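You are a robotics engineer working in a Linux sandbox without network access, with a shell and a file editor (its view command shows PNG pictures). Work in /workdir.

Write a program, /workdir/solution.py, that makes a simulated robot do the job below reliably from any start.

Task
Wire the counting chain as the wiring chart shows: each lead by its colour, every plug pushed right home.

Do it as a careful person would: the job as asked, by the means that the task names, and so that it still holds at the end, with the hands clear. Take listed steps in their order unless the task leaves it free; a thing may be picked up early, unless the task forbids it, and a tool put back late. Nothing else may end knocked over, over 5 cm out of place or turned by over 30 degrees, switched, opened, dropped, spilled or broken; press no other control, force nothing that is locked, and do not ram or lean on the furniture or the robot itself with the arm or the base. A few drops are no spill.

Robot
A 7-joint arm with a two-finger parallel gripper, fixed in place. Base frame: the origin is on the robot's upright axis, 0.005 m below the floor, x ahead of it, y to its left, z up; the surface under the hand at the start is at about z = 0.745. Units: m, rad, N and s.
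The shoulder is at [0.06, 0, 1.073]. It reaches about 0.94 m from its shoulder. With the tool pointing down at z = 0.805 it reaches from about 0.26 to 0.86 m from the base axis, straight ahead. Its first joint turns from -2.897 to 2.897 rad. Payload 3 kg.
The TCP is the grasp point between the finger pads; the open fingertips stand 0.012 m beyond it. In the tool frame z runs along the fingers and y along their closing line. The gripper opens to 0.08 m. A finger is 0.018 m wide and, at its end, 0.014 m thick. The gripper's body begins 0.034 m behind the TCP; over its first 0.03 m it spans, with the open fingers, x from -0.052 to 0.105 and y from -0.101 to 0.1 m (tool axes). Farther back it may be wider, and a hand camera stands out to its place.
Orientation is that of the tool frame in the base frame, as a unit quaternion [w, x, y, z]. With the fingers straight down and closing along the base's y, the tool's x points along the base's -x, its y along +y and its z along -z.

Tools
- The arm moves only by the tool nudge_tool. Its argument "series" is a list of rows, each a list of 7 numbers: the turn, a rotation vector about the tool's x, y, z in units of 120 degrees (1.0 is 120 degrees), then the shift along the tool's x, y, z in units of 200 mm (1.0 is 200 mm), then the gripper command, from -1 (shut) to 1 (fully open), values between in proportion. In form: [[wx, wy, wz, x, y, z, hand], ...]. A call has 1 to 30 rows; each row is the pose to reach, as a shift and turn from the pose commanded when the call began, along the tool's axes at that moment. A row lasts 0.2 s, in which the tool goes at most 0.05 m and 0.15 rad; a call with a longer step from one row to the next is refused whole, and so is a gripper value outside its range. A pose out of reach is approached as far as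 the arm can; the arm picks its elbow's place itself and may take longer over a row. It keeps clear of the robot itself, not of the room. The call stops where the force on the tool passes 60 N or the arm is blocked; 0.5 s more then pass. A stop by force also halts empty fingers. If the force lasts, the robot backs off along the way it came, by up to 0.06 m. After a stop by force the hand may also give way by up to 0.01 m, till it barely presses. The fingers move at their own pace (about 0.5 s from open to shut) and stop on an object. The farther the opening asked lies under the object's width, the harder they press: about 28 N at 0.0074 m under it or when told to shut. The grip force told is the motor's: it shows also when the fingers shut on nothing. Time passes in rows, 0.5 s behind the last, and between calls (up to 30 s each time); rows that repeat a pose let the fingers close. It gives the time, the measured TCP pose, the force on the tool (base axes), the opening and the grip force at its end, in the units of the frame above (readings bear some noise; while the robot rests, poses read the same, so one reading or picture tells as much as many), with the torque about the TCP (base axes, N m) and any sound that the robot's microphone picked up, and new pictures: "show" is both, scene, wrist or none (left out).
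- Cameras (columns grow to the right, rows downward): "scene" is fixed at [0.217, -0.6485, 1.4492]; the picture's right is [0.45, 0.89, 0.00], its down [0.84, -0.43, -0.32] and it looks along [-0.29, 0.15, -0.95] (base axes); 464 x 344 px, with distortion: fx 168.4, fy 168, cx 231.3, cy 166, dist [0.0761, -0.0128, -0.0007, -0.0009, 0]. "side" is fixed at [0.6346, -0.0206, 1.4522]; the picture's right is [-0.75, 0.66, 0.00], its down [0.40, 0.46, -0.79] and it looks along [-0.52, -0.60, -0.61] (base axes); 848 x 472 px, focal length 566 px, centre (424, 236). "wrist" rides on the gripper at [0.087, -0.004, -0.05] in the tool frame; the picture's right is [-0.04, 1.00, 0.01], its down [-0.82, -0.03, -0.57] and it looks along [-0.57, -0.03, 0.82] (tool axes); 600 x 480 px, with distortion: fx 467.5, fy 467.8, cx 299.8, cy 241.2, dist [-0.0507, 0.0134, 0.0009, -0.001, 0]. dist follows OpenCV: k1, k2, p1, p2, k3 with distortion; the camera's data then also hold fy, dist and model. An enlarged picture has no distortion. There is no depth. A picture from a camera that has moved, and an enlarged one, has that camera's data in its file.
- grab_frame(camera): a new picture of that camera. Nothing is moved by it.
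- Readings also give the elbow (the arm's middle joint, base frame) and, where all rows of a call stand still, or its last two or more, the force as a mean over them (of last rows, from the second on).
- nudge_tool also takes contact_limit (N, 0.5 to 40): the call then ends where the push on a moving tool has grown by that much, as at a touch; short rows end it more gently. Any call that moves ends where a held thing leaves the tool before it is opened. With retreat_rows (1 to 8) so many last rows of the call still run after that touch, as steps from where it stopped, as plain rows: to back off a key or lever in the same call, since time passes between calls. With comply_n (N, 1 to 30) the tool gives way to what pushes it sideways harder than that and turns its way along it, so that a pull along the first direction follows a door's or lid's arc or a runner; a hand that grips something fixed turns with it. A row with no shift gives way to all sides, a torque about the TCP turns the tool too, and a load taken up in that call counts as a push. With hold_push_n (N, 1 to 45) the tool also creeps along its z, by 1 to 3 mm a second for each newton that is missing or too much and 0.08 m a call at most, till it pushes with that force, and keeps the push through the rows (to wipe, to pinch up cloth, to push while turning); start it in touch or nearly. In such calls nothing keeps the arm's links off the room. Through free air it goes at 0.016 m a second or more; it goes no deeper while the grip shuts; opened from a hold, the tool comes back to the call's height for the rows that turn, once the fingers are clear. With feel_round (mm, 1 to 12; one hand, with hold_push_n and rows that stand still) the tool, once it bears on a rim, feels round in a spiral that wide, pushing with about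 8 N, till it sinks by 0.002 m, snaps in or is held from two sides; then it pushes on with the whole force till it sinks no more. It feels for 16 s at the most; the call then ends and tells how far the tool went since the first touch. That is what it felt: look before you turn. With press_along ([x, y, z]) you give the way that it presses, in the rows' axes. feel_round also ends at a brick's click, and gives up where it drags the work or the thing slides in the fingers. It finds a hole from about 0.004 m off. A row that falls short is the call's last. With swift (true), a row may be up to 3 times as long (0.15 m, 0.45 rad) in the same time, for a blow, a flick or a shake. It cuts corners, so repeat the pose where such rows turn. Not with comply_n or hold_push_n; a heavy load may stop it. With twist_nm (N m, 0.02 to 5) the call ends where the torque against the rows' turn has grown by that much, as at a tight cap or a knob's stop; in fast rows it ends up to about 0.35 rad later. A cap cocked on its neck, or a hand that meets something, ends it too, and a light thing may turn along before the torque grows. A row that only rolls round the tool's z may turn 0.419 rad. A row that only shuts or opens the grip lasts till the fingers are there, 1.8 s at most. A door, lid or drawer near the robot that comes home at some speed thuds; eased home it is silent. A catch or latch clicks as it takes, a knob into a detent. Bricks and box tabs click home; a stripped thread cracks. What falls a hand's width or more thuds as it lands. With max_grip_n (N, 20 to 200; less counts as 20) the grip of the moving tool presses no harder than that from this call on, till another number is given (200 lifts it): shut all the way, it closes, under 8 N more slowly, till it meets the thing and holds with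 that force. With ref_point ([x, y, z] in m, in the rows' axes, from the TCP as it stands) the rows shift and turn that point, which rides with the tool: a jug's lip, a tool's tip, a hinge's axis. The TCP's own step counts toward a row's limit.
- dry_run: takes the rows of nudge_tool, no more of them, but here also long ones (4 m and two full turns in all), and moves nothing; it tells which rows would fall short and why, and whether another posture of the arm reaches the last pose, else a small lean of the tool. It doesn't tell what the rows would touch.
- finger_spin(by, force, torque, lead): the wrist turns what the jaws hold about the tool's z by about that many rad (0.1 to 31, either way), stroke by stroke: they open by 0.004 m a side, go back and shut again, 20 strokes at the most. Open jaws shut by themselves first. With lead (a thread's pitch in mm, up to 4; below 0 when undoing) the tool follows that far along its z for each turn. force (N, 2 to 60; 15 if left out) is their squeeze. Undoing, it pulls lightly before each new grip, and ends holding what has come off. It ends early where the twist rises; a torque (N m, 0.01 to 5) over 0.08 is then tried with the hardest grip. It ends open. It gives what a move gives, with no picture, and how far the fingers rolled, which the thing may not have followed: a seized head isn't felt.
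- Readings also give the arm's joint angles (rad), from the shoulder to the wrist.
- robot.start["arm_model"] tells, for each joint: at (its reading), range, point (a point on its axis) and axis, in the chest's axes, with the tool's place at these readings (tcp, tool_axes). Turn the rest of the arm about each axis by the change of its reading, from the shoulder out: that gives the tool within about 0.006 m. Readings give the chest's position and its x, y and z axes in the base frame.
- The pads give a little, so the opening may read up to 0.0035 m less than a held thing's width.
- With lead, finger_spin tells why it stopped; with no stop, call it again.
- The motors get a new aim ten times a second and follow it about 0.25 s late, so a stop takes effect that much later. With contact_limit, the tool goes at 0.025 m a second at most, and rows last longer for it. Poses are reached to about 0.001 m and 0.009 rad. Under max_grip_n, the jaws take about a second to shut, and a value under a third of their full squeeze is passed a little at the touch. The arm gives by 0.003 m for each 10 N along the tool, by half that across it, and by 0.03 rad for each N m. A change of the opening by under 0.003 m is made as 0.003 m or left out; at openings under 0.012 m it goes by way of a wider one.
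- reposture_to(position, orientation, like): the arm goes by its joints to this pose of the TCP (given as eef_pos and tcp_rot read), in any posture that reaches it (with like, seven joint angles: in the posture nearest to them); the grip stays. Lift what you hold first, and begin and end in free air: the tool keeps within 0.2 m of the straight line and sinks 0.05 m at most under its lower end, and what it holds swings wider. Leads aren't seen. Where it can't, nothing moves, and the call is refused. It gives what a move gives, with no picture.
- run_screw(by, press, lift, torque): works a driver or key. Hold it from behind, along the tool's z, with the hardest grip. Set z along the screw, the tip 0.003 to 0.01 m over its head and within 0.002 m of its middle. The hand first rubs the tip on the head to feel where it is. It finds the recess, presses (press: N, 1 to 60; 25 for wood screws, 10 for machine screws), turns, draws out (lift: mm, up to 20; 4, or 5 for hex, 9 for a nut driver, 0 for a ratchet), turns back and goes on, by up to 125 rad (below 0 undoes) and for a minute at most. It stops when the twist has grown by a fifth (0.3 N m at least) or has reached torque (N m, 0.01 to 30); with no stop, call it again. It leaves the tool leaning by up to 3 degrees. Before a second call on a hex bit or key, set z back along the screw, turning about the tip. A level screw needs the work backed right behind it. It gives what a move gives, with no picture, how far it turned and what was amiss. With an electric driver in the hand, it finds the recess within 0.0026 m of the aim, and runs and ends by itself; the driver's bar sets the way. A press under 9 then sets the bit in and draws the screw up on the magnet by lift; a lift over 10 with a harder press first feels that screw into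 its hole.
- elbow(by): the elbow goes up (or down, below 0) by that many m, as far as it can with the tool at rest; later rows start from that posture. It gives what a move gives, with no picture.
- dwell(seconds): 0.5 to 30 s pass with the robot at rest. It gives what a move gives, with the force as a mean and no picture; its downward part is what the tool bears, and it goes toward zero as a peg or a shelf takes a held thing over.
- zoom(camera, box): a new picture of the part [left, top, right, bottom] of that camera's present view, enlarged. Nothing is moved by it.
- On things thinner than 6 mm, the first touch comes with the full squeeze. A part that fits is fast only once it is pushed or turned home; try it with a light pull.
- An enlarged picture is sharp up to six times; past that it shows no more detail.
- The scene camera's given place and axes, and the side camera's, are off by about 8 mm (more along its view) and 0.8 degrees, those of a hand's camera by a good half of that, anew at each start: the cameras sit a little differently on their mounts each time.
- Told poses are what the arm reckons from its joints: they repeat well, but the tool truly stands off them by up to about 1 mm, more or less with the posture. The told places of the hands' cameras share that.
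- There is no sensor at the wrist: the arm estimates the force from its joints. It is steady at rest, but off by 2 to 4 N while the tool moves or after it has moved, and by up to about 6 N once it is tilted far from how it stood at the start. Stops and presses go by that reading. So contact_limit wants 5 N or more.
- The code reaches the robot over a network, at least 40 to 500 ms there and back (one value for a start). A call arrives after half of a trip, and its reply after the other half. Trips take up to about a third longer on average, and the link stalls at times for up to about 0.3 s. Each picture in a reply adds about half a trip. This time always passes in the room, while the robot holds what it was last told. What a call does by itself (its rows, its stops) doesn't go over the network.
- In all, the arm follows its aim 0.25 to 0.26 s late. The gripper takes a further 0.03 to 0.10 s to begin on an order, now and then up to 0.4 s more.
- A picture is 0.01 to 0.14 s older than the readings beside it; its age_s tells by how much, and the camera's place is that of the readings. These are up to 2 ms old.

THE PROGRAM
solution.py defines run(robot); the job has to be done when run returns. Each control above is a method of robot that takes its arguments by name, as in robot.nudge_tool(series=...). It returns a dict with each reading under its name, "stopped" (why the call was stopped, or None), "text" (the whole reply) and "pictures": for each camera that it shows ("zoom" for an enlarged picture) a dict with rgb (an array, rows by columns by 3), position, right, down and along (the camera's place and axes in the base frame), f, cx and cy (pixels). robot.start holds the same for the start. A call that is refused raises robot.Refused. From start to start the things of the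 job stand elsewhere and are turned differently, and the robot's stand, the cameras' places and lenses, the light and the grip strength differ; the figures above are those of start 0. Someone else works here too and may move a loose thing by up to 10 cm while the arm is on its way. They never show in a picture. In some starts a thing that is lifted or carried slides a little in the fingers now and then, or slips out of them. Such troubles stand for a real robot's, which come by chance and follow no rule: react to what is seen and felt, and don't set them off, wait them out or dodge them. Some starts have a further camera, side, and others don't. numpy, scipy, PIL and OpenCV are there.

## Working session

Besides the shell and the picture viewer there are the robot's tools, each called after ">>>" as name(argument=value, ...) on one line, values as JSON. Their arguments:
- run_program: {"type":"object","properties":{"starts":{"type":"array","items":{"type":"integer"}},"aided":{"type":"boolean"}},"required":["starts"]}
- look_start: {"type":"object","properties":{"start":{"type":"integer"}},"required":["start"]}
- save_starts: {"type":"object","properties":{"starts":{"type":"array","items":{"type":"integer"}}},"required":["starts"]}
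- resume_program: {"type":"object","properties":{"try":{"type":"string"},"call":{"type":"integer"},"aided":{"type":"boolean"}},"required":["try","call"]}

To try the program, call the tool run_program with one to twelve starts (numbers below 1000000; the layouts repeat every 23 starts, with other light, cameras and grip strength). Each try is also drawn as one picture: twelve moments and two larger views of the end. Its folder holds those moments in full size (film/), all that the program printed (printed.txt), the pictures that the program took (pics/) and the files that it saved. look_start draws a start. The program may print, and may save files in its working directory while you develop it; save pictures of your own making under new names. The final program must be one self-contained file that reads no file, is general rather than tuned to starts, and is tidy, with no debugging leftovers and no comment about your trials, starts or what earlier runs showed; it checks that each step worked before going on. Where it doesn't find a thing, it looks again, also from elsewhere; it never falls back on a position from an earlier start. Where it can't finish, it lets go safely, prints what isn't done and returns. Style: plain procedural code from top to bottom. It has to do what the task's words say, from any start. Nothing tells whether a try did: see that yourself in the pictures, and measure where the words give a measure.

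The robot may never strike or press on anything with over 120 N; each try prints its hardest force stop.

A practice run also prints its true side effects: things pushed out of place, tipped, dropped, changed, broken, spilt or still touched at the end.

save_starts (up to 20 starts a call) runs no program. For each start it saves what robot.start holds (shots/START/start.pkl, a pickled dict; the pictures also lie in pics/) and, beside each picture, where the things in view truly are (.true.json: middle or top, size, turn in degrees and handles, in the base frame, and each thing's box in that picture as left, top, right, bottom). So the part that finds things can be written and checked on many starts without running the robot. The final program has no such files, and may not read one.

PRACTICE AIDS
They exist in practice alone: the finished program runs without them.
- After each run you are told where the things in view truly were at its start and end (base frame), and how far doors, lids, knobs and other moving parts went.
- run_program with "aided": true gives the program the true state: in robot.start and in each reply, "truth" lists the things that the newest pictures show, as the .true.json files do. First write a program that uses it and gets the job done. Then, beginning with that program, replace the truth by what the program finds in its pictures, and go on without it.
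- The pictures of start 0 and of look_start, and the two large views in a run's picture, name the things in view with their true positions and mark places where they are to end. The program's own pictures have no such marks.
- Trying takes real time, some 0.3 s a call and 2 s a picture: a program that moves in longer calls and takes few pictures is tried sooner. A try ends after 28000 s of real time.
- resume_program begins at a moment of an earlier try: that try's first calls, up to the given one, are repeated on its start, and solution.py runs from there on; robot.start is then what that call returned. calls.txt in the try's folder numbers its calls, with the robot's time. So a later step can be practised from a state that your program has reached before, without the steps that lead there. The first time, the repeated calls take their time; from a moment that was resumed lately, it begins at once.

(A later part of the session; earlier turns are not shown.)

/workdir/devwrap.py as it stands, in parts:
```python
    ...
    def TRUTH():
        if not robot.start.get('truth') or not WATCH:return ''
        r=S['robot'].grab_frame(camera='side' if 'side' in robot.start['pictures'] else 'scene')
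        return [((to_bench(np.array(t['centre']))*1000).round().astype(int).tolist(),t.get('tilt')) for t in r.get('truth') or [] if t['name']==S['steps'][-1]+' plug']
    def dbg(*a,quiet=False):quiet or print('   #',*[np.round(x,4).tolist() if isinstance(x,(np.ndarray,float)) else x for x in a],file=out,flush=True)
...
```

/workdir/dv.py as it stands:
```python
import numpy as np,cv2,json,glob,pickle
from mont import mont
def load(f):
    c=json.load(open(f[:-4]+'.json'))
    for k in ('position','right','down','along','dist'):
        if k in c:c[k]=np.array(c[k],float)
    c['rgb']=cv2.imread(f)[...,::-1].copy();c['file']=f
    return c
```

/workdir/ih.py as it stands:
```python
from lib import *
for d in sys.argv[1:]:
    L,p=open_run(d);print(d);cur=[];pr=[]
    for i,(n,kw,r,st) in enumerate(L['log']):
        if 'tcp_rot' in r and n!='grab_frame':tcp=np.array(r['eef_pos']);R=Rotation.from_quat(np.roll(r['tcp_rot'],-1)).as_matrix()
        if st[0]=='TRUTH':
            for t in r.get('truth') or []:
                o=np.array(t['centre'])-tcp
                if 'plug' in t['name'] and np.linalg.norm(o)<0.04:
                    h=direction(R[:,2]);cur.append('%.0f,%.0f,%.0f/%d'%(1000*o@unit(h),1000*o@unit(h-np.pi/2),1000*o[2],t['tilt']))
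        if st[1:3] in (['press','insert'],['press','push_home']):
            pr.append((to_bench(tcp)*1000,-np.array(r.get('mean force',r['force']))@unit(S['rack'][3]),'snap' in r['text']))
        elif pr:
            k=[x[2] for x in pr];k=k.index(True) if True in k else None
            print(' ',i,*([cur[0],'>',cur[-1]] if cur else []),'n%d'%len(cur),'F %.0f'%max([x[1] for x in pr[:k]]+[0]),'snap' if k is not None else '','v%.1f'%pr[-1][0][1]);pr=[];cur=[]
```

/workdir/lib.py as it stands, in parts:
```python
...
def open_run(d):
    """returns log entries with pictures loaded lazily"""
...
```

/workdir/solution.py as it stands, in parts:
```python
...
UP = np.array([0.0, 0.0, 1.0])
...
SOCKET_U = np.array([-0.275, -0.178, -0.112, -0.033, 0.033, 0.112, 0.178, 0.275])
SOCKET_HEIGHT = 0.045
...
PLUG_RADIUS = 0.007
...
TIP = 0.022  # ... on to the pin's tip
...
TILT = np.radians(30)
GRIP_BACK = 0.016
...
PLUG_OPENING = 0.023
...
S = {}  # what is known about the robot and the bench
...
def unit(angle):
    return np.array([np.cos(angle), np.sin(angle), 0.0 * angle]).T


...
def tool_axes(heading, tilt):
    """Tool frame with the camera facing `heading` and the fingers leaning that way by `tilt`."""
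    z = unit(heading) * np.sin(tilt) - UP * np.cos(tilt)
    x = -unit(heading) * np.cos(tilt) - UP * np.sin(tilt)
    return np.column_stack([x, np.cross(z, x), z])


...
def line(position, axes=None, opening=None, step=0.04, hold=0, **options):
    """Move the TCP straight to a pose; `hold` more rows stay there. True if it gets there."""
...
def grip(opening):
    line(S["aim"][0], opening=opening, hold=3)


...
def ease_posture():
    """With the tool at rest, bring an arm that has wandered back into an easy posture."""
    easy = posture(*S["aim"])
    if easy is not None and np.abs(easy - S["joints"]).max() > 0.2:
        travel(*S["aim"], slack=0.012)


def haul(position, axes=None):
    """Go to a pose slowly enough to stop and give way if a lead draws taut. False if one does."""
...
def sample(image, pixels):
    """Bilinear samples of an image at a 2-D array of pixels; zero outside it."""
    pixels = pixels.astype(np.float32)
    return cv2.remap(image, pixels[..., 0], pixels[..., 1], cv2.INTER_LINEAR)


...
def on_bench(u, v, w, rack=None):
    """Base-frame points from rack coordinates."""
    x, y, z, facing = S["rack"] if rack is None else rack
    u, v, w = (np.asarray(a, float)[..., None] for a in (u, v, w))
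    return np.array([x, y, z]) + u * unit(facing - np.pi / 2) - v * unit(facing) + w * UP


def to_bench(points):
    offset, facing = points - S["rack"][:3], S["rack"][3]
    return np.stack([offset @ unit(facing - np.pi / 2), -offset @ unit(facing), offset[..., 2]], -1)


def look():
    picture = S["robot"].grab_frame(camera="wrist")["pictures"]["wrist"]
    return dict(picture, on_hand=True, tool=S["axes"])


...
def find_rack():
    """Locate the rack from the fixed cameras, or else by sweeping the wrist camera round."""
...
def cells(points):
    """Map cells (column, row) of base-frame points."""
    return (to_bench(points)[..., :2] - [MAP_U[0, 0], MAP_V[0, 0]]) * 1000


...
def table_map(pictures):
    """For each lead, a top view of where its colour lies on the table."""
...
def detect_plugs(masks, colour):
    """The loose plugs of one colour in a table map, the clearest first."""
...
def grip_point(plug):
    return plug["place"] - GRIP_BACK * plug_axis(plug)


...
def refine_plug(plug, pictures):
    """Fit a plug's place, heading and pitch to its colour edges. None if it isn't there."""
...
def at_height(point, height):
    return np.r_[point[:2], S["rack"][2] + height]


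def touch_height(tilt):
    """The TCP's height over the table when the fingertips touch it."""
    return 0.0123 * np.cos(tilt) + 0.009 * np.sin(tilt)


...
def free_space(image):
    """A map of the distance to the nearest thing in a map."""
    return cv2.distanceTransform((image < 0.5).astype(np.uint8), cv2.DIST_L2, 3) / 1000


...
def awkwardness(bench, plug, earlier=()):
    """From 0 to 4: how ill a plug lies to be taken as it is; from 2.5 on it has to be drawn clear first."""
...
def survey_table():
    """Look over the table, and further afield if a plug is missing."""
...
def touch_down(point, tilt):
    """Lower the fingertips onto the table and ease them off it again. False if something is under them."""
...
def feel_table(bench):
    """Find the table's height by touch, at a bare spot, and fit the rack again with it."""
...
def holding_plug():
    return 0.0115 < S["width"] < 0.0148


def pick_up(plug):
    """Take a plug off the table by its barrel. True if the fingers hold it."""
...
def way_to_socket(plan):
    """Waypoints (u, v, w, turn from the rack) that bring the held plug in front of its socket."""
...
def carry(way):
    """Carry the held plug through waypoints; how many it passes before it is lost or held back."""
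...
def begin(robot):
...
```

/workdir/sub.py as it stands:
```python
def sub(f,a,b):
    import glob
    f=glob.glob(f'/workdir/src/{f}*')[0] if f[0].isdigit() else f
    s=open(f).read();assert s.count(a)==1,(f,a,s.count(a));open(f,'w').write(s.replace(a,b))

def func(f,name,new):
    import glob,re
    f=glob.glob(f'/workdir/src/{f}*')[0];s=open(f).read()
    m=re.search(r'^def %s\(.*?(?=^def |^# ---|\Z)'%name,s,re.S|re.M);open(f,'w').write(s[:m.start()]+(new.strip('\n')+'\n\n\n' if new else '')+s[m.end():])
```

```bash
cd /workdir && cat > ih2.py <<'EOF'
from lib import *
R=[]
for d in sorted(glob.glob('runs/010_*')):
    L,p=open_run(d)
    for q in p:
        if q['stack'][1]=='push_home':
            tcp=np.array(L['log'][q['call']-2][2]['eef_pos'])
            for t in q['truth']:
                o=np.array(t['centre'])-tcp
                if 'plug' in t['name'] and np.linalg.norm(o)<0.03:R.append((t['tilt'],round(1000*o[2]),q['file']))
R.sort();print([r[:2] for r in R])
sel=[R[i] for i in (0,2,3,len(R)//2,-3,-1)]
ims=[]
for t,w,f in sel:
    im=cv2.imread(f)[90:330,220:440];im=cv2.resize(im,None,fx=1.3,fy=1.3);cv2.putText(im,f'{t} {w}',(5,25),0,.8,(255,255,255),2);ims.append(im)
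cv2.imwrite('v/a.jpg',np.hstack(ims))
EOF
python3 ih2.py; sed -i "s/\[cur\[0\],'>',cur\[-1\]\]/[' '.join(c.split(',')[2] for c in cur[-10:])]/" ih.py; python3 ih.py runs/012_start{22,7,15,3} | grep -E '/(9[4-9]|8[0-6]|10.) n|runs'
```

```text
[(81, -9), (81, -9), (84, -9), (90, -10), (90, -10), (90, -10), (90, -10), (90, -10), (90, -9), (90, -9), (90, -9), (90, -9), (90, -9), (90, -9), (90, -9), (90, -8), (90, -8), (90, -8), (90, -8), (90, -8), (90, -8), (90, -8), (90, -8), (90, -8), (90, -8), (90, -8), (90, -8), (90, -8), (90, -8), (90, -8), (90, -8), (90, -8), (90, -8), (90, -8), (90, -8), (90, -8), (90, -7), (90, -7), (90, -7), (90, -7), (90, -7), (90, -7), (91, -8), (91, -8), (91, -7), (92, -9), (92, -8), (92, -8), (94, -8)]
runs/012_start22
  74 -9/90 -9/90 -9/90 -8/93 -8/97 -7/101 -6/101 -6/102 -7/101 -7/101 n10 F 19  v38.7
  341 -9/90 -9/90 -9/93 -9/97 n4 F 20  v33.6
runs/012_start7
  374 -7/90 -7/90 -8/90 -8/94 -6/99 -6/99 -6/99 -6/99 -6/99 -5/99 n10 F 13  v33.9
  478 -7/90 -8/90 -7/90 -7/90 -6/95 -6/95 -6/95 -7/95 -6/95 -6/95 n10 F 12  v33.3
  549 -8/90 -8/90 -8/90 -7/94 -6/94 -7/94 -6/94 -7/94 -6/95 -6/94 n10 F 12  v32.7
  678 -7/82 -7/82 -7/82 -6/84 -6/84 -6/84 -6/84 -6/84 -6/84 -8/81 n18 F 19  v38.1
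runs/012_start15
  80 -8/90 -8/90 -8/90 -8/90 -8/90 -8/90 -8/90 -8/90 -7/94 -7/94 n10 F 9 snap v28.1
runs/012_start3
  338 -8/90 -8/90 -8/90 -8/90 -8/90 -8/90 -9/90 -8/90 -8/90 -7/94 n10 F 16 snap v28.1
  376 -8/90 -8/90 -8/96 -8/96 n4 F 19  v33.4
```

View /workdir/v/a.jpg

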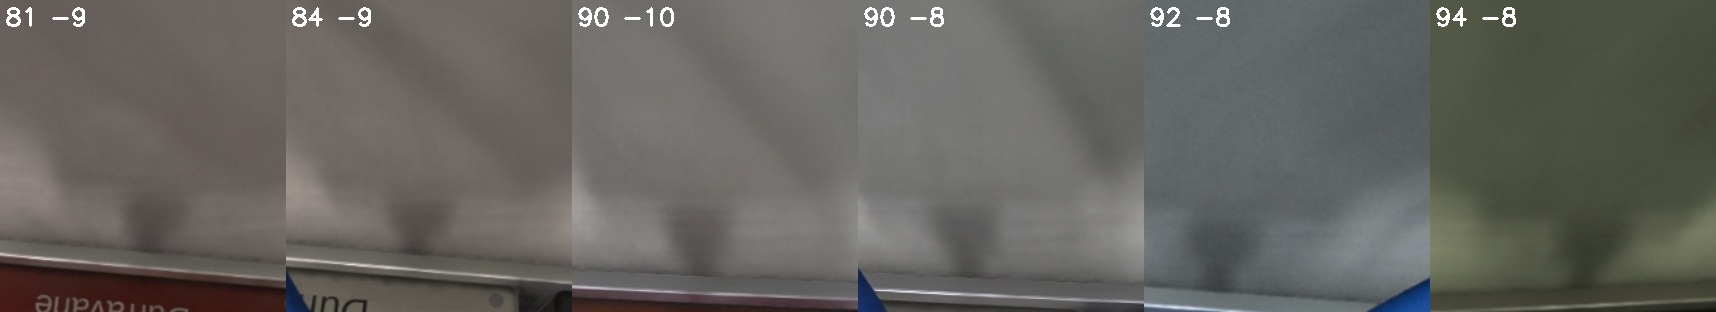

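```bash
cd /workdir && sed -i 's/\[90:330,220:440\]/[330:480,260:420]/; s/fx=1.3,fy=1.3/fx=1.8,fy=1.8/; s/;print(\[r.*//' ih2.py && python3 ih2.py
```

```text
(no output)
```

View /workdir/v/a.jpg

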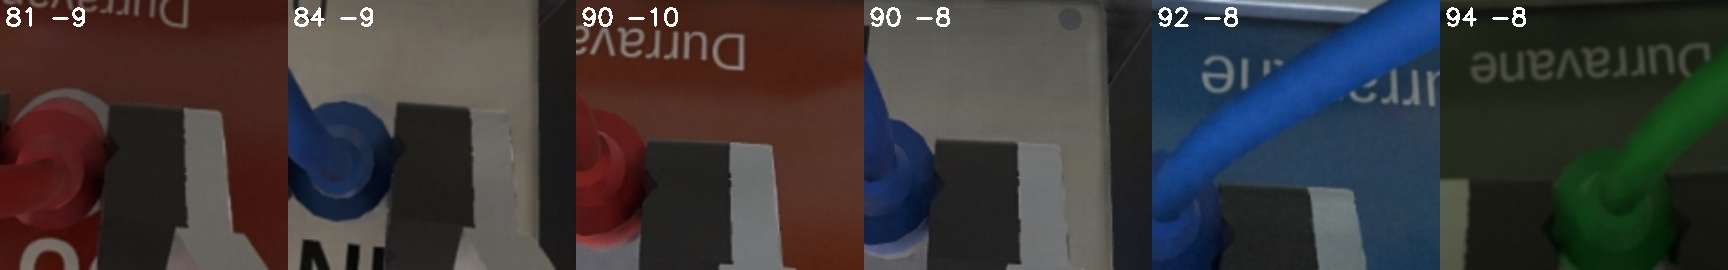

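```bash
cd /workdir && python3 - <<'EOF'
from sub import sub,func
func('70','at_socket','''
def at_socket(socket, depth, aside=0.0, higher=0.0):
    """Where the TCP stands, `depth` from the instrument's front, when the held plug is in line with a socket."""
    return on_bench(SOCKET_U[socket] + aside, depth, SOCKET_HEIGHT + touch_height(TILT) - PLUG_RADIUS + higher)
''')
func('70','press','''
def push():
    return -S["force"] @ unit(S["rack"][3])


def find_hole(socket):
    """Feel for a socket with the held plug's pin, which may point up or down. True once the pin is in."""
    rim = GRIP_BACK + TIP
    for aside, higher in ((0, -0.001), (0, -0.005), (0, 0.003), (0, -0.009), (0.004, -0.001), (-0.004, -0.001)):
        before = at_socket(socket, rim + 0.008, aside, higher)
        if not haul(before) or not holding_plug():
            break
        for depth in np.arange(rim, rim - 0.015, -0.002):
            line(at_socket(socket, depth, aside, higher), step=0.003, hold=2)
            dbg('p', TRUTH())
            if to_bench(S["tcp"])[1] < rim - 0.003:
                return True
            if S["stopped"] or push() > 14:
                break
        dbg('NOTE miss', round(1000 * to_bench(S["tcp"])[1], 1), round(push()))
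        line(before, step=0.004)
    return False


def push_home(socket):
    """Bring a plug whose pin is in line up with its socket and push, rocking it if it sticks. True if it snaps."""
    u, depth, _ = to_bench(S["aim"][0])
    aside, rocks, snapped = to_bench(S["tcp"])[0] - SOCKET_U[socket], [0.002, -0.002, 0.004, -0.004, 0.0], False
    higher = 0.0
    for _ in range(20):
        line(at_socket(socket, depth, aside, higher), step=0.002, hold=2)
        dbg('p', TRUTH())
        snapped = snapped or "snap" in S["text"]
        if S["stopped"] or not holding_plug() or to_bench(S["tcp"])[1] < 0.025 or push() > (17 if snapped else 45):
            break
        if push() > 19 and rocks:
            higher, depth = rocks.pop(0), depth - 0.0005
        else:
            depth -= 0.002
    dbg('snap' if snapped else 'NOTE stuck', (1000 * (to_bench(S["tcp"]) - to_bench(at_socket(socket, 0)))).round(1), round(push()), len(rocks))
    return snapped
''')
func('70','insert','')
func('70','push_on_shoulder','')
EOF
cat > exp1.py <<'EOF'
def run(robot):
    begin(robot); find_rack(); bench=survey_table(); feel_table(bench); bench=survey_table()
    space=free_space(sum(bench["masks"].values()))
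    plugs=[p for l in bench['leads'] for p in l['plugs'] if awkwardness(bench,p)<1]
    _,socket,v,k=max((min(0.05,float(sample(space,cells(on_bench(SOCKET_U[s],v,0))[None,None])[0,0]))-0.1*np.linalg.norm(p['place']-on_bench(SOCKET_U[s],v,0)),s,v,k) for s in range(8) for v in (0.06,0.08,0.1,0.12,0.14) for k,p in enumerate(plugs))
    plug=plugs[k];S['steps'].append(plug['colour'])
    if not pick_up(plug):return
    carry(way_to_socket(dict(plug=plug,socket=socket,course=None)))
    sq=tool_axes(S['rack'][3],TILT);spot=on_bench(SOCKET_U[socket],v,0)
    for d,dz in ((0,0),(5,0),(10,0),(15,0),(-4,0),(0,0.002),(8,0.002),(0,0),(20,0)):
        line(at_height(spot,0.05),sq,step=0.015)
        line(at_height(spot,touch_height(TILT)+0.002),step=0.008);grip(0.02)
        line(at_height(spot,0.09),step=0.015)
        line(at_height(spot,0.09),tool_axes(S['rack'][3],0.0));robot.dwell(seconds=0.5)
        pic=look();c=detect_plugs(table_map([pic]),plug['colour'])
        seen=refine_plug(min(c,key=lambda p:np.linalg.norm(p['place']-spot)),[pic]) if c else None
        if seen is None:return
        t=TILT-np.radians(d);g=grip_point(seen)
        line(at_height(g,0.06),tool_axes(seen['heading'],t),opening=PLUG_OPENING)
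        touch_down(g,t)
        if dz:line(S['aim'][0]+dz*UP)
        grip(0.0)
        if not holding_plug():return
        line(at_height(g,0.06),step=0.01);line(at_socket(socket,0.052),sq,step=0.012);ease_posture()
        dbg('STEP',d,dz,TRUTH())
        if find_hole(socket):push_home(socket)
        worst=0
        for depth in np.arange(0.028,0.055,0.003):
            line(at_socket(socket,depth),step=0.003,hold=1);worst=min(worst,push())
        dbg('NOTE pull',round(worst),S['width'])
        if not holding_plug():return
EOF
cat src/[0-8]*.py exp1.py devwrap.py > solution.py; python3 -m py_compile solution.py
```

```text
(no output)
```

>>> run_program(starts=[22,15,7,3,6,11], aided=true)

```text
start 22: the program ran to its end; ended at 893 s after 652 calls; force stops 0; side effects: cc yellow lead a is still touched; picture: runs/013_start22/film.png
truly, at the start (base frame, m): red lead middle [0.603, 0.009, 0.739]; red plug middle [0.598, 0.233, 0.743], turned -116.0 degrees; red plug middle [0.614, -0.215, 0.743], turned -5.0 degrees; yellow lead middle [0.631, 0.202, 0.739]; yellow plug middle [0.618, 0.421, 0.743], turned -30.0 degrees; yellow plug middle [0.645, -0.022, 0.743], turned 165.0 degrees; blue lead middle [0.494, 0.03, 0.739]; blue plug middle [0.512, 0.246, 0.743], turned -157.0 degrees; blue plug middle [0.539, -0.182, 0.743], turned 31.0 degrees; green lead middle [0.575, 0.189, 0.739]; green plug middle [0.556, 0.413, 0.743], turned -104.0 degrees; green plug middle [0.594, -0.035, 0.743], turned 0.0 degrees
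truly, at the end (base frame, m): red lead middle [0.603, 0.009, 0.739]; red plug middle [0.598, 0.233, 0.743], turned -175.0 degrees; red plug middle [0.614, -0.215, 0.743], turned -5.0 degrees; yellow lead middle [0.639, 0.285, 0.741]; yellow plug middle [0.722, 0.446, 0.793], turned -3.0 degrees; yellow plug middle [0.628, 0.067, 0.744], turned -170.0 degrees; blue lead middle [0.494, 0.03, 0.739]; blue plug middle [0.512, 0.246, 0.743], turned -157.0 degrees; blue plug middle [0.539, -0.182, 0.743], turned 31.0 degrees; green lead middle [0.575, 0.189, 0.739]; green plug middle [0.556, 0.413, 0.743], turned -175.0 degrees; green plug middle [0.594, -0.035, 0.743], turned -175.0 degrees

start 15: the program ran to its end; ended at 683 s after 592 calls; force stops 0; side effects: cc red lead b is still touched; picture: runs/013_start15/film.png
truly, at the start (base frame, m): red lead middle [0.55, 0.138, 0.736]; red plug middle [0.527, 0.349, 0.738], turned -34.0 degrees; red plug middle [0.596, -0.069, 0.738], turned -24.0 degrees; yellow lead middle [0.665, 0.189, 0.734]; yellow plug middle [0.637, 0.405, 0.738], turned -17.0 degrees; yellow plug middle [0.739, -0.021, 0.738], turned -160.0 degrees; blue lead middle [0.498, 0.286, 0.734]; blue plug middle [0.439, 0.502, 0.738], turned -58.0 degrees; blue plug middle [0.557, 0.069, 0.738], turned -74.0 degrees; green lead middle [0.518, 0.109, 0.735]; green plug middle [0.549, 0.308, 0.738], turned -46.0 degrees; green plug middle [0.508, -0.113, 0.738], turned -177.0 degrees
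truly, at the end (base frame, m): red lead middle [0.633, 0.086, 0.739]; red plug middle [0.537, 0.282, 0.738], turned 8.0 degrees; red plug middle [0.71, -0.081, 0.79], turned -126.0 degrees; yellow lead middle [0.665, 0.189, 0.734]; yellow plug middle [0.637, 0.405, 0.738], turned -17.0 degrees; yellow plug middle [0.739, -0.021, 0.738], turned -160.0 degrees; blue lead middle [0.498, 0.286, 0.734]; blue plug middle [0.439, 0.502, 0.738], turned -164.0 degrees; blue plug middle [0.557, 0.069, 0.738], turned -72.0 degrees; green lead middle [0.522, 0.106, 0.735]; green plug middle [0.585, 0.265, 0.738], turned -172.0 degrees; green plug middle [0.508, -0.113, 0.738], turned 174.0 degrees

start 7: the program ran to its end; ended at 731 s after 665 calls; force stops 0; side effects: cc green lead a is still touched; picture: runs/013_start7/film.png
truly, at the start (base frame, m): red lead middle [0.631, 0.107, 0.748]; red plug middle [0.697, 0.302, 0.752], turned -51.0 degrees; red plug middle [0.686, -0.09, 0.752], turned 3.0 degrees; yellow lead middle [0.723, 0.214, 0.748]; yellow plug middle [0.688, 0.436, 0.752], turned 4.0 degrees; yellow plug middle [0.759, -0.008, 0.752], turned -5.0 degrees; blue lead middle [0.479, 0.054, 0.748]; blue plug middle [0.523, 0.264, 0.752], turned -34.0 degrees; blue plug middle [0.549, -0.146, 0.752], turned -161.0 degrees; green lead middle [0.565, 0.251, 0.748]; green plug middle [0.591, 0.475, 0.752], turned -158.0 degrees; green plug middle [0.54, 0.028, 0.752], turned -14.0 degrees
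truly, at the end (base frame, m): red lead middle [0.631, 0.107, 0.748]; red plug middle [0.697, 0.302, 0.752], turned -51.0 degrees; red plug middle [0.686, -0.09, 0.752], turned 3.0 degrees; yellow lead middle [0.723, 0.214, 0.748]; yellow plug middle [0.688, 0.436, 0.752], turned 4.0 degrees; yellow plug middle [0.759, -0.008, 0.752], turned -5.0 degrees; blue lead middle [0.479, 0.054, 0.748]; blue plug middle [0.523, 0.264, 0.752], turned 152.0 degrees; blue plug middle [0.549, -0.146, 0.752], turned -161.0 degrees; green lead middle [0.581, 0.344, 0.752]; green plug middle [0.71, 0.484, 0.797], turned 5.0 degrees; green plug middle [0.548, 0.13, 0.752], turned 179.0 degrees

start 3: the program ran to its end; ended at 963 s after 686 calls; force stops 0; side effects: cc yellow lead a is still touched; picture: runs/013_start3/film.png
truly, at the start (base frame, m): red lead middle [0.665, 0.011, 0.751]; red plug middle [0.706, 0.232, 0.756], turned 1.0 degrees; red plug middle [0.625, -0.211, 0.756], turned -173.0 degrees; yellow lead middle [0.625, 0.149, 0.752]; yellow plug middle [0.687, 0.32, 0.756], turned -74.0 degrees; yellow plug middle [0.724, -0.03, 0.756], turned -49.0 degrees; blue lead middle [0.514, 0.028, 0.752]; blue plug middle [0.461, 0.242, 0.756], turned 3.0 degrees; blue plug middle [0.493, -0.18, 0.756], turned 161.0 degrees; green lead middle [0.533, 0.136, 0.753]; green plug middle [0.537, 0.343, 0.756], turned -158.0 degrees; green plug middle [0.436, -0.061, 0.756], turned -40.0 degrees
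truly, at the end (base frame, m): red lead middle [0.665, 0.011, 0.751]; red plug middle [0.706, 0.232, 0.756], turned 170.0 degrees; red plug middle [0.625, -0.211, 0.756], turned 170.0 degrees; yellow lead middle [0.66, 0.258, 0.756]; yellow plug middle [0.765, 0.4, 0.802], turned -5.0 degrees; yellow plug middle [0.697, 0.057, 0.756], turned -152.0 degrees; blue lead middle [0.514, 0.028, 0.752]; blue plug middle [0.461, 0.242, 0.756], turned 3.0 degrees; blue plug middle [0.493, -0.18, 0.756], turned 161.0 degrees; green lead middle [0.533, 0.136, 0.753]; green plug middle [0.537, 0.343, 0.756], turned -158.0 degrees; green plug middle [0.436, -0.061, 0.756], turned -40.0 degrees

start 6: the program ran to its end; ended at 780 s after 757 calls; force stops 0; side effects: cc red lead a is still touched; picture: runs/013_start6/film.png
truly, at the start (base frame, m): red lead middle [0.603, 0.163, 0.753]; red plug middle [0.599, 0.382, 0.756], turned -21.0 degrees; red plug middle [0.588, -0.058, 0.756], turned 150.0 degrees; yellow lead middle [0.7, 0.332, 0.752]; yellow plug middle [0.66, 0.547, 0.756], turned -110.0 degrees; yellow plug middle [0.709, 0.108, 0.756], turned -168.0 degrees; blue lead middle [0.567, 0.062, 0.755]; blue plug middle [0.516, 0.279, 0.756], turned -162.0 degrees; blue plug middle [0.638, -0.142, 0.756], turned -6.0 degrees; green lead middle [0.649, 0.268, 0.753]; green plug middle [0.754, 0.464, 0.756], turned -124.0 degrees; green plug middle [0.63, 0.058, 0.756], turned -75.0 degrees
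truly, at the end (base frame, m): red lead middle [0.629, 0.297, 0.761]; red plug middle [0.745, 0.443, 0.796], turned 3.0 degrees; red plug middle [0.588, 0.079, 0.756], turned 170.0 degrees; yellow lead middle [0.7, 0.332, 0.752]; yellow plug middle [0.66, 0.547, 0.756], turned -146.0 degrees; yellow plug middle [0.709, 0.108, 0.756], turned -176.0 degrees; blue lead middle [0.6, 0.076, 0.754]; blue plug middle [0.513, 0.282, 0.756], turned -144.0 degrees; blue plug middle [0.638, -0.141, 0.756], turned 166.0 degrees; green lead middle [0.641, 0.275, 0.753]; green plug middle [0.754, 0.463, 0.756], turned -125.0 degrees; green plug middle [0.617, 0.068, 0.756], turned -76.0 degrees

start 11: the program ran to its end; ended at 755 s after 687 calls; force stops 0; side effects: cc blue lead a is still touched; picture: runs/013_start11/film.png
truly, at the start (base frame, m): red lead middle [0.728, -0.052, 0.751]; red plug middle [0.769, 0.161, 0.756], turned 125.0 degrees; red plug middle [0.777, -0.239, 0.756], turned -59.0 degrees; yellow lead middle [0.756, 0.031, 0.754]; yellow plug middle [0.787, 0.228, 0.756], turned 16.0 degrees; yellow plug middle [0.651, -0.165, 0.756], turned 151.0 degrees; blue lead middle [0.569, -0.026, 0.751]; blue plug middle [0.65, 0.173, 0.756], turned 133.0 degrees; blue plug middle [0.579, -0.242, 0.756], turned -142.0 degrees; green lead middle [0.729, 0.212, 0.754]; green plug middle [0.707, 0.43, 0.756], turned -155.0 degrees; green plug middle [0.792, 0.006, 0.756], turned 9.0 degrees
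truly, at the end (base frame, m): red lead middle [0.728, -0.052, 0.751]; red plug middle [0.769, 0.161, 0.756], turned 171.0 degrees; red plug middle [0.777, -0.239, 0.756], turned -131.0 degrees; yellow lead middle [0.756, 0.031, 0.754]; yellow plug middle [0.787, 0.228, 0.756], turned 16.0 degrees; yellow plug middle [0.651, -0.165, 0.756], turned 151.0 degrees; blue lead middle [0.64, -0.009, 0.755]; blue plug middle [0.787, 0.11, 0.805], turned -2.0 degrees; blue plug middle [0.574, -0.213, 0.756], turned 162.0 degrees; green lead middle [0.729, 0.213, 0.754]; green plug middle [0.792, 0.006, 0.756], turned 9.0 degrees
```

```bash
cd /workdir && ls && wc -l src/*.py && cat src/00_head.py src/10_arm.py src/20_move.py
```

```text
__pycache__
base.py
build.sh
devwrap.py
dv.py
e1.py
exp1.py
f.sh
hv.py
ih.py
ih2.py
jq.py
judge.py
lib.py
m1.py
m2.py
m3.py
m4.py
mont.py
pics
plot0.py
pr.py
runs
shots
solution.py
src
src_v1
src_v2
start0
steps.sh
story.py
sub.py
t_all.py
t_all2.py
t_ik.py
t_ik2.py
t_ov.py
t_pl.py
t_plan.py
t_r.py
t_rack.py
v
   52 src/00_head.py
   96 src/10_arm.py
  100 src/20_move.py
   70 src/30_cam.py
  145 src/40_rack.py
  172 src/50_leads.py
  273 src/60_plan.py
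   75 src/65_look.py
  276 src/70_act.py
   16 src/85_begin.py
   25 src/90_run.py
 1300 total
"""Wire the counting chain: plug each coloured lead into the two sockets that the chart names."""
import functools

import cv2
import numpy as np
from scipy import ndimage, sparse
from scipy.optimize import least_squares
from scipy.sparse.csgraph import dijkstra
from scipy.spatial.transform import Rotation

UP = np.array([0.0, 0.0, 1.0])
TABLE_GUESS = 0.745
JOINT_MARGIN = 0.15

# The rack of instruments. Its frame: u along the row, v out of the fronts, w up from the table.
BOXES = [(-0.329, -0.221), (-0.212, -0.078), (-0.067, 0.067), (0.078, 0.212), (0.221, 0.329)]
BOX_TOP = 0.114
SOCKETS = ["HV SUPPLY OUT", "DETECTOR HV", "DETECTOR SIGNAL", "ANALYSER IN",
           "ANALYSER OUT", "AMPLIFIER IN", "AMPLIFIER OUT", "COUNTER IN"]
SOCKET_U = np.array([-0.275, -0.178, -0.112, -0.033, 0.033, 0.112, 0.178, 0.275])
SOCKET_HEIGHT = 0.045
TABLE_END = 0.57  # the hand keeps within this of the rack's middle

# The wiring chart, as each lead's pair of sockets; and each lead's hue in degrees.
CHART = {"red": (0, 1), "yellow": (2, 5), "blue": (3, 6), "green": (4, 7)}
HUES = {"red": 0.0, "yellow": 48.0, "blue": 222.0, "green": 138.0}

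# A plug's place is the point of its axis where the coloured barrel meets the metal sleeve.
PLUG_RADIUS = 0.007
BARREL = 0.019  # from that place back to the barrel's shoulder
TAIL = 0.029  # ... back to where the cable begins
TIP = 0.022  # ... on to the pin's tip
SEATED = 0.0115  # ... on to the instrument's front, once it is home
CABLE = 0.39

# Leaning the hand by TILT keeps its camera off the table and its front off the instruments.
TILT = np.radians(30)
GRIP_BACK = 0.016
BEHIND_BARREL = 0.053
PLUG_OPENING = 0.023
SAFE_HEIGHT = 0.16
CARRY_HEIGHT = 0.075
HOIST_HEIGHT = 0.48  # a lead that is held by one plug hangs clear of the table
HANGS_BEHIND = 0.052  # ... this far behind the fingers
TAUT = 9.0  # a pull of so many newtons means that a lead is caught

# The table map has one cell per millimetre.
MAP_U, MAP_V = np.meshgrid(np.arange(-0.62, 0.62, 0.001), np.arange(0.0, 0.56, 0.001))

S = {}  # what is known about the robot and the bench


# ---------------------------------------------------------------- arm

def unit(angle):
    return np.array([np.cos(angle), np.sin(angle), 0.0 * angle]).T


def direction(vector):
    return np.arctan2(vector[..., 1], vector[..., 0])


def wrap(angle):
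    return (angle + np.pi) % (2 * np.pi) - np.pi


def tool_axes(heading, tilt):
    """Tool frame with the camera facing `heading` and the fingers leaning that way by `tilt`."""
    z = unit(heading) * np.sin(tilt) - UP * np.cos(tilt)
    x = -unit(heading) * np.cos(tilt) - UP * np.sin(tilt)
    return np.column_stack([x, np.cross(z, x), z])


def turn_matrix(vector):
    return cv2.Rodrigues(np.asarray(vector, float))[0]


def turn_vector(matrix):
    return Rotation.from_matrix(matrix).as_rotvec()


def forward(joints):
    """TCP position, tool axes and Jacobian at these joint angles."""
    model = S["model"]
    turn, shift = S["chest_axes"], S["chest"]
    axes, points = np.empty((7, 3)), np.empty((7, 3))
    for i in range(7):
        axes[i] = turn @ model["axis"][i]
        points[i] = turn @ model["point"][i] + shift
        turn = turn @ turn_matrix(model["axis"][i] * (joints[i] - model["at"][i]))
        shift = points[i] - turn @ model["point"][i]
    tcp = turn @ model["tcp"] + shift
    return tcp, turn @ model["tool_axes"].T, np.vstack([np.cross(axes, tcp - points).T, axes.T])


def solve_joints(position, axes, seed, liked, weights):
    """Joint angles for a pose, near `liked` and clear of the limits; None if it is out of reach."""
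    low, high = S["model"]["range"].T
    soft_low, soft_high = low + JOINT_MARGIN, high - JOINT_MARGIN
    scale = np.array([300.0] * 3 + [100.0] * 3)
    joints = np.clip(seed, soft_low, soft_high)
    for _ in range(80):
        tcp, now, jacobian = forward(joints)
        error = np.r_[position - tcp, turn_vector(axes @ now.T)]
        excess = np.clip(joints, soft_low, soft_high) - joints
        barrier = 100.0 * (excess != 0)
        jacobian = jacobian * scale[:, None]
        step = np.linalg.solve(jacobian.T @ jacobian + np.diag(weights + barrier + 0.3),
                               jacobian.T @ (error * scale) + weights * (liked - joints) + barrier * excess)
        size = np.abs(step).max()
        if size < 1e-3:
            break
        joints = joints + step * min(1.0, 0.3 / size)
    reached = np.linalg.norm(error[:3]) < 0.002 and np.linalg.norm(error[3:]) < 0.01
    inside = np.all(joints > low + 0.04) and np.all(joints < high - 0.04)
    return joints if reached and inside else None


def bearing(position):
    return direction(position - S["shoulder"])


def posture(position, axes):
    """An easy posture for a pose, with the elbow up and the forearm untwisted, or None."""
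    low, high = S["model"]["range"].T
    azimuth, heading, middle = bearing(position), np.arctan2(-axes[0, 1], axes[1, 1]), (low[6] + high[6]) / 2
    liked = np.array([azimuth, 0.4, 0.0, 2.0, 0.0, 0.6, middle + wrap(azimuth - heading - middle)])
    weights = np.array([0.25, 0, 0.35, 0, 2.0, 0, 0])

    def strain(joints):
        near_limit = np.maximum(0, 0.25 - np.minimum(joints - low, high - joints))
        return weights @ (joints - liked) ** 2 + 30 * near_limit @ near_limit

    found = [solve_joints(position, axes, liked + swivel * np.array([-1, 0, 1, 0, 0, 0, 0]), liked, weights)
             for swivel in (0.0, 0.8, -0.8)]
    return min((joints for joints in found if joints is not None and np.abs(joints[[2, 4]]).max() < 1.8),
               key=strain, default=None)


def posture_above(position, axes, height):
    """The posture, `height` over a pose, from which the arm comes straight down into an easy one."""
    joints = posture(position, axes)
    for part in (1 / 3, 2 / 3, 1):
        if joints is not None:
            joints = solve_joints(position + part * height * UP, axes, joints, joints, np.ones(7))
    return joints


def take(reply):
    """Keep the readings of a reply."""
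    w, x, y, z = reply["tcp_rot"]
    S["tcp"] = np.array(reply["eef_pos"], float)
    S["axes"] = Rotation.from_quat([x, y, z, w]).as_matrix()
    S["joints"] = np.array(reply["joint angles"], float)
    S["force"] = np.array(reply.get("mean force", reply["force"]), float)
    S["width"], S["stopped"], S["text"] = reply["grip_width"], reply.get("stopped"), reply.get("text", "")


def arrived(reply, position, axes):
    """Keep the readings of a move and note the pose that is now commanded. True if it ran to its end."""
    take(reply)
    whole = not S["stopped"] and "out of reach" not in S["text"]
    S["aim"] = (position, axes) if whole else (S["tcp"], S["axes"])
    return whole


def line(position, axes=None, opening=None, step=0.04, hold=0, **options):
    """Move the TCP straight to a pose; `hold` more rows stay there. True if it gets there."""
    start, start_axes = S["aim"]
    axes = start_axes if axes is None else axes
    S["opening"] = S["opening"] if opening is None else opening
    shift, turn = start_axes.T @ (position - start), turn_vector(start_axes.T @ axes)
    count = int(max(np.linalg.norm(shift) / step, np.linalg.norm(turn) / 0.14)) + 1
    if count + hold > 30:
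        return (line((start + position) / 2, start_axes @ turn_matrix(turn / 2), step=step, **options)
                and line(position, axes, step=step, hold=hold, **options))
    whole = np.r_[turn / np.radians(120), shift / 0.2]
    rows = [(whole * min(1.0, (i + 1) / count)).tolist() + [float(S["opening"] / 0.04 - 1)]
            for i in range(count + hold)]
    return arrived(S["robot"].nudge_tool(series=rows, **options), position, axes)


def grip(opening):
    line(S["aim"][0], opening=opening, hold=3)


def joint_path(start, end, joints_a, joints_b, slack, depth=0):
    """Postures after joints_a up to joints_b that keep the TCP within `slack` of a straight line."""
    middle, between = (start + end) / 2, (joints_a + joints_b) / 2
    tcp, axes, _ = forward(between)
    lean = sum(np.arcsin(-forward(joints)[1][2, 0]) for joints in (joints_a, joints_b)) / 2
    level = tool_axes(np.arctan2(-axes[0, 1], axes[1, 1]), lean)
    stray = np.linalg.norm(tcp - middle) + 0.1 * np.linalg.norm(turn_vector(level @ axes.T))
    if depth < 3 and stray > slack:
        joints = solve_joints(middle, level, between, between, np.ones(7))
        if joints is not None:
            return (joint_path(start, middle, joints_a, joints, slack, depth + 1)
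                    + joint_path(middle, end, joints, joints_b, slack, depth + 1))
    return [joints_b]


def travel(position, axes, slack=0.03, descent=0.0):
    """Go through free air to a pose, in a posture fit to go down by `descent`. True if it gets there."""
    goal = posture_above(position - descent * UP, axes, descent)
    if goal is None:
        return False
    for joints in joint_path(S["tcp"], position, S["joints"], goal, slack):
        place, turned = (position, axes) if joints is goal else forward(joints)[:2]
        x, y, z, w = Rotation.from_matrix(turned).as_quat().tolist()
        try:
            arrived(S["robot"].reposture_to(position=place.tolist(), orientation=[w, x, y, z], like=joints.tolist()),
                    place, turned)
        except S["robot"].Refused:
            line(place, turned)
        if S["stopped"]:
            return False
    return np.linalg.norm(S["tcp"] - position) < 0.01


def ease_posture():
    """With the tool at rest, bring an arm that has wandered back into an easy posture."""
    easy = posture(*S["aim"])
    if easy is not None and np.abs(easy - S["joints"]).max() > 0.2:
        travel(*S["aim"], slack=0.012)


def haul(position, axes=None):
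    """Go to a pose slowly enough to stop and give way if a lead draws taut. False if one does."""
    start, axes = S["tcp"], S["aim"][1] if axes is None else axes
    touches = 0
    for _ in range(5):
        before = S["tcp"]
        whole = line(position, axes, step=0.012, contact_limit=TAUT)
        S["pull"] = S["force"]
        touches += bool(S["stopped"]) and np.linalg.norm(S["tcp"] - before) < 0.02
        if np.linalg.norm(S["pull"]) > TAUT or touches > 1:
            dbg('NOTE taut', S["force"])
            back = start - S["tcp"]
            line(S["tcp"] + back * 0.03 / max(0.03, np.linalg.norm(back)), step=0.008)
            return False
        if whole:
            break
        if not S["stopped"]:
            dbg('NOTE short')
            ease_posture()
    return not S["stopped"]
```

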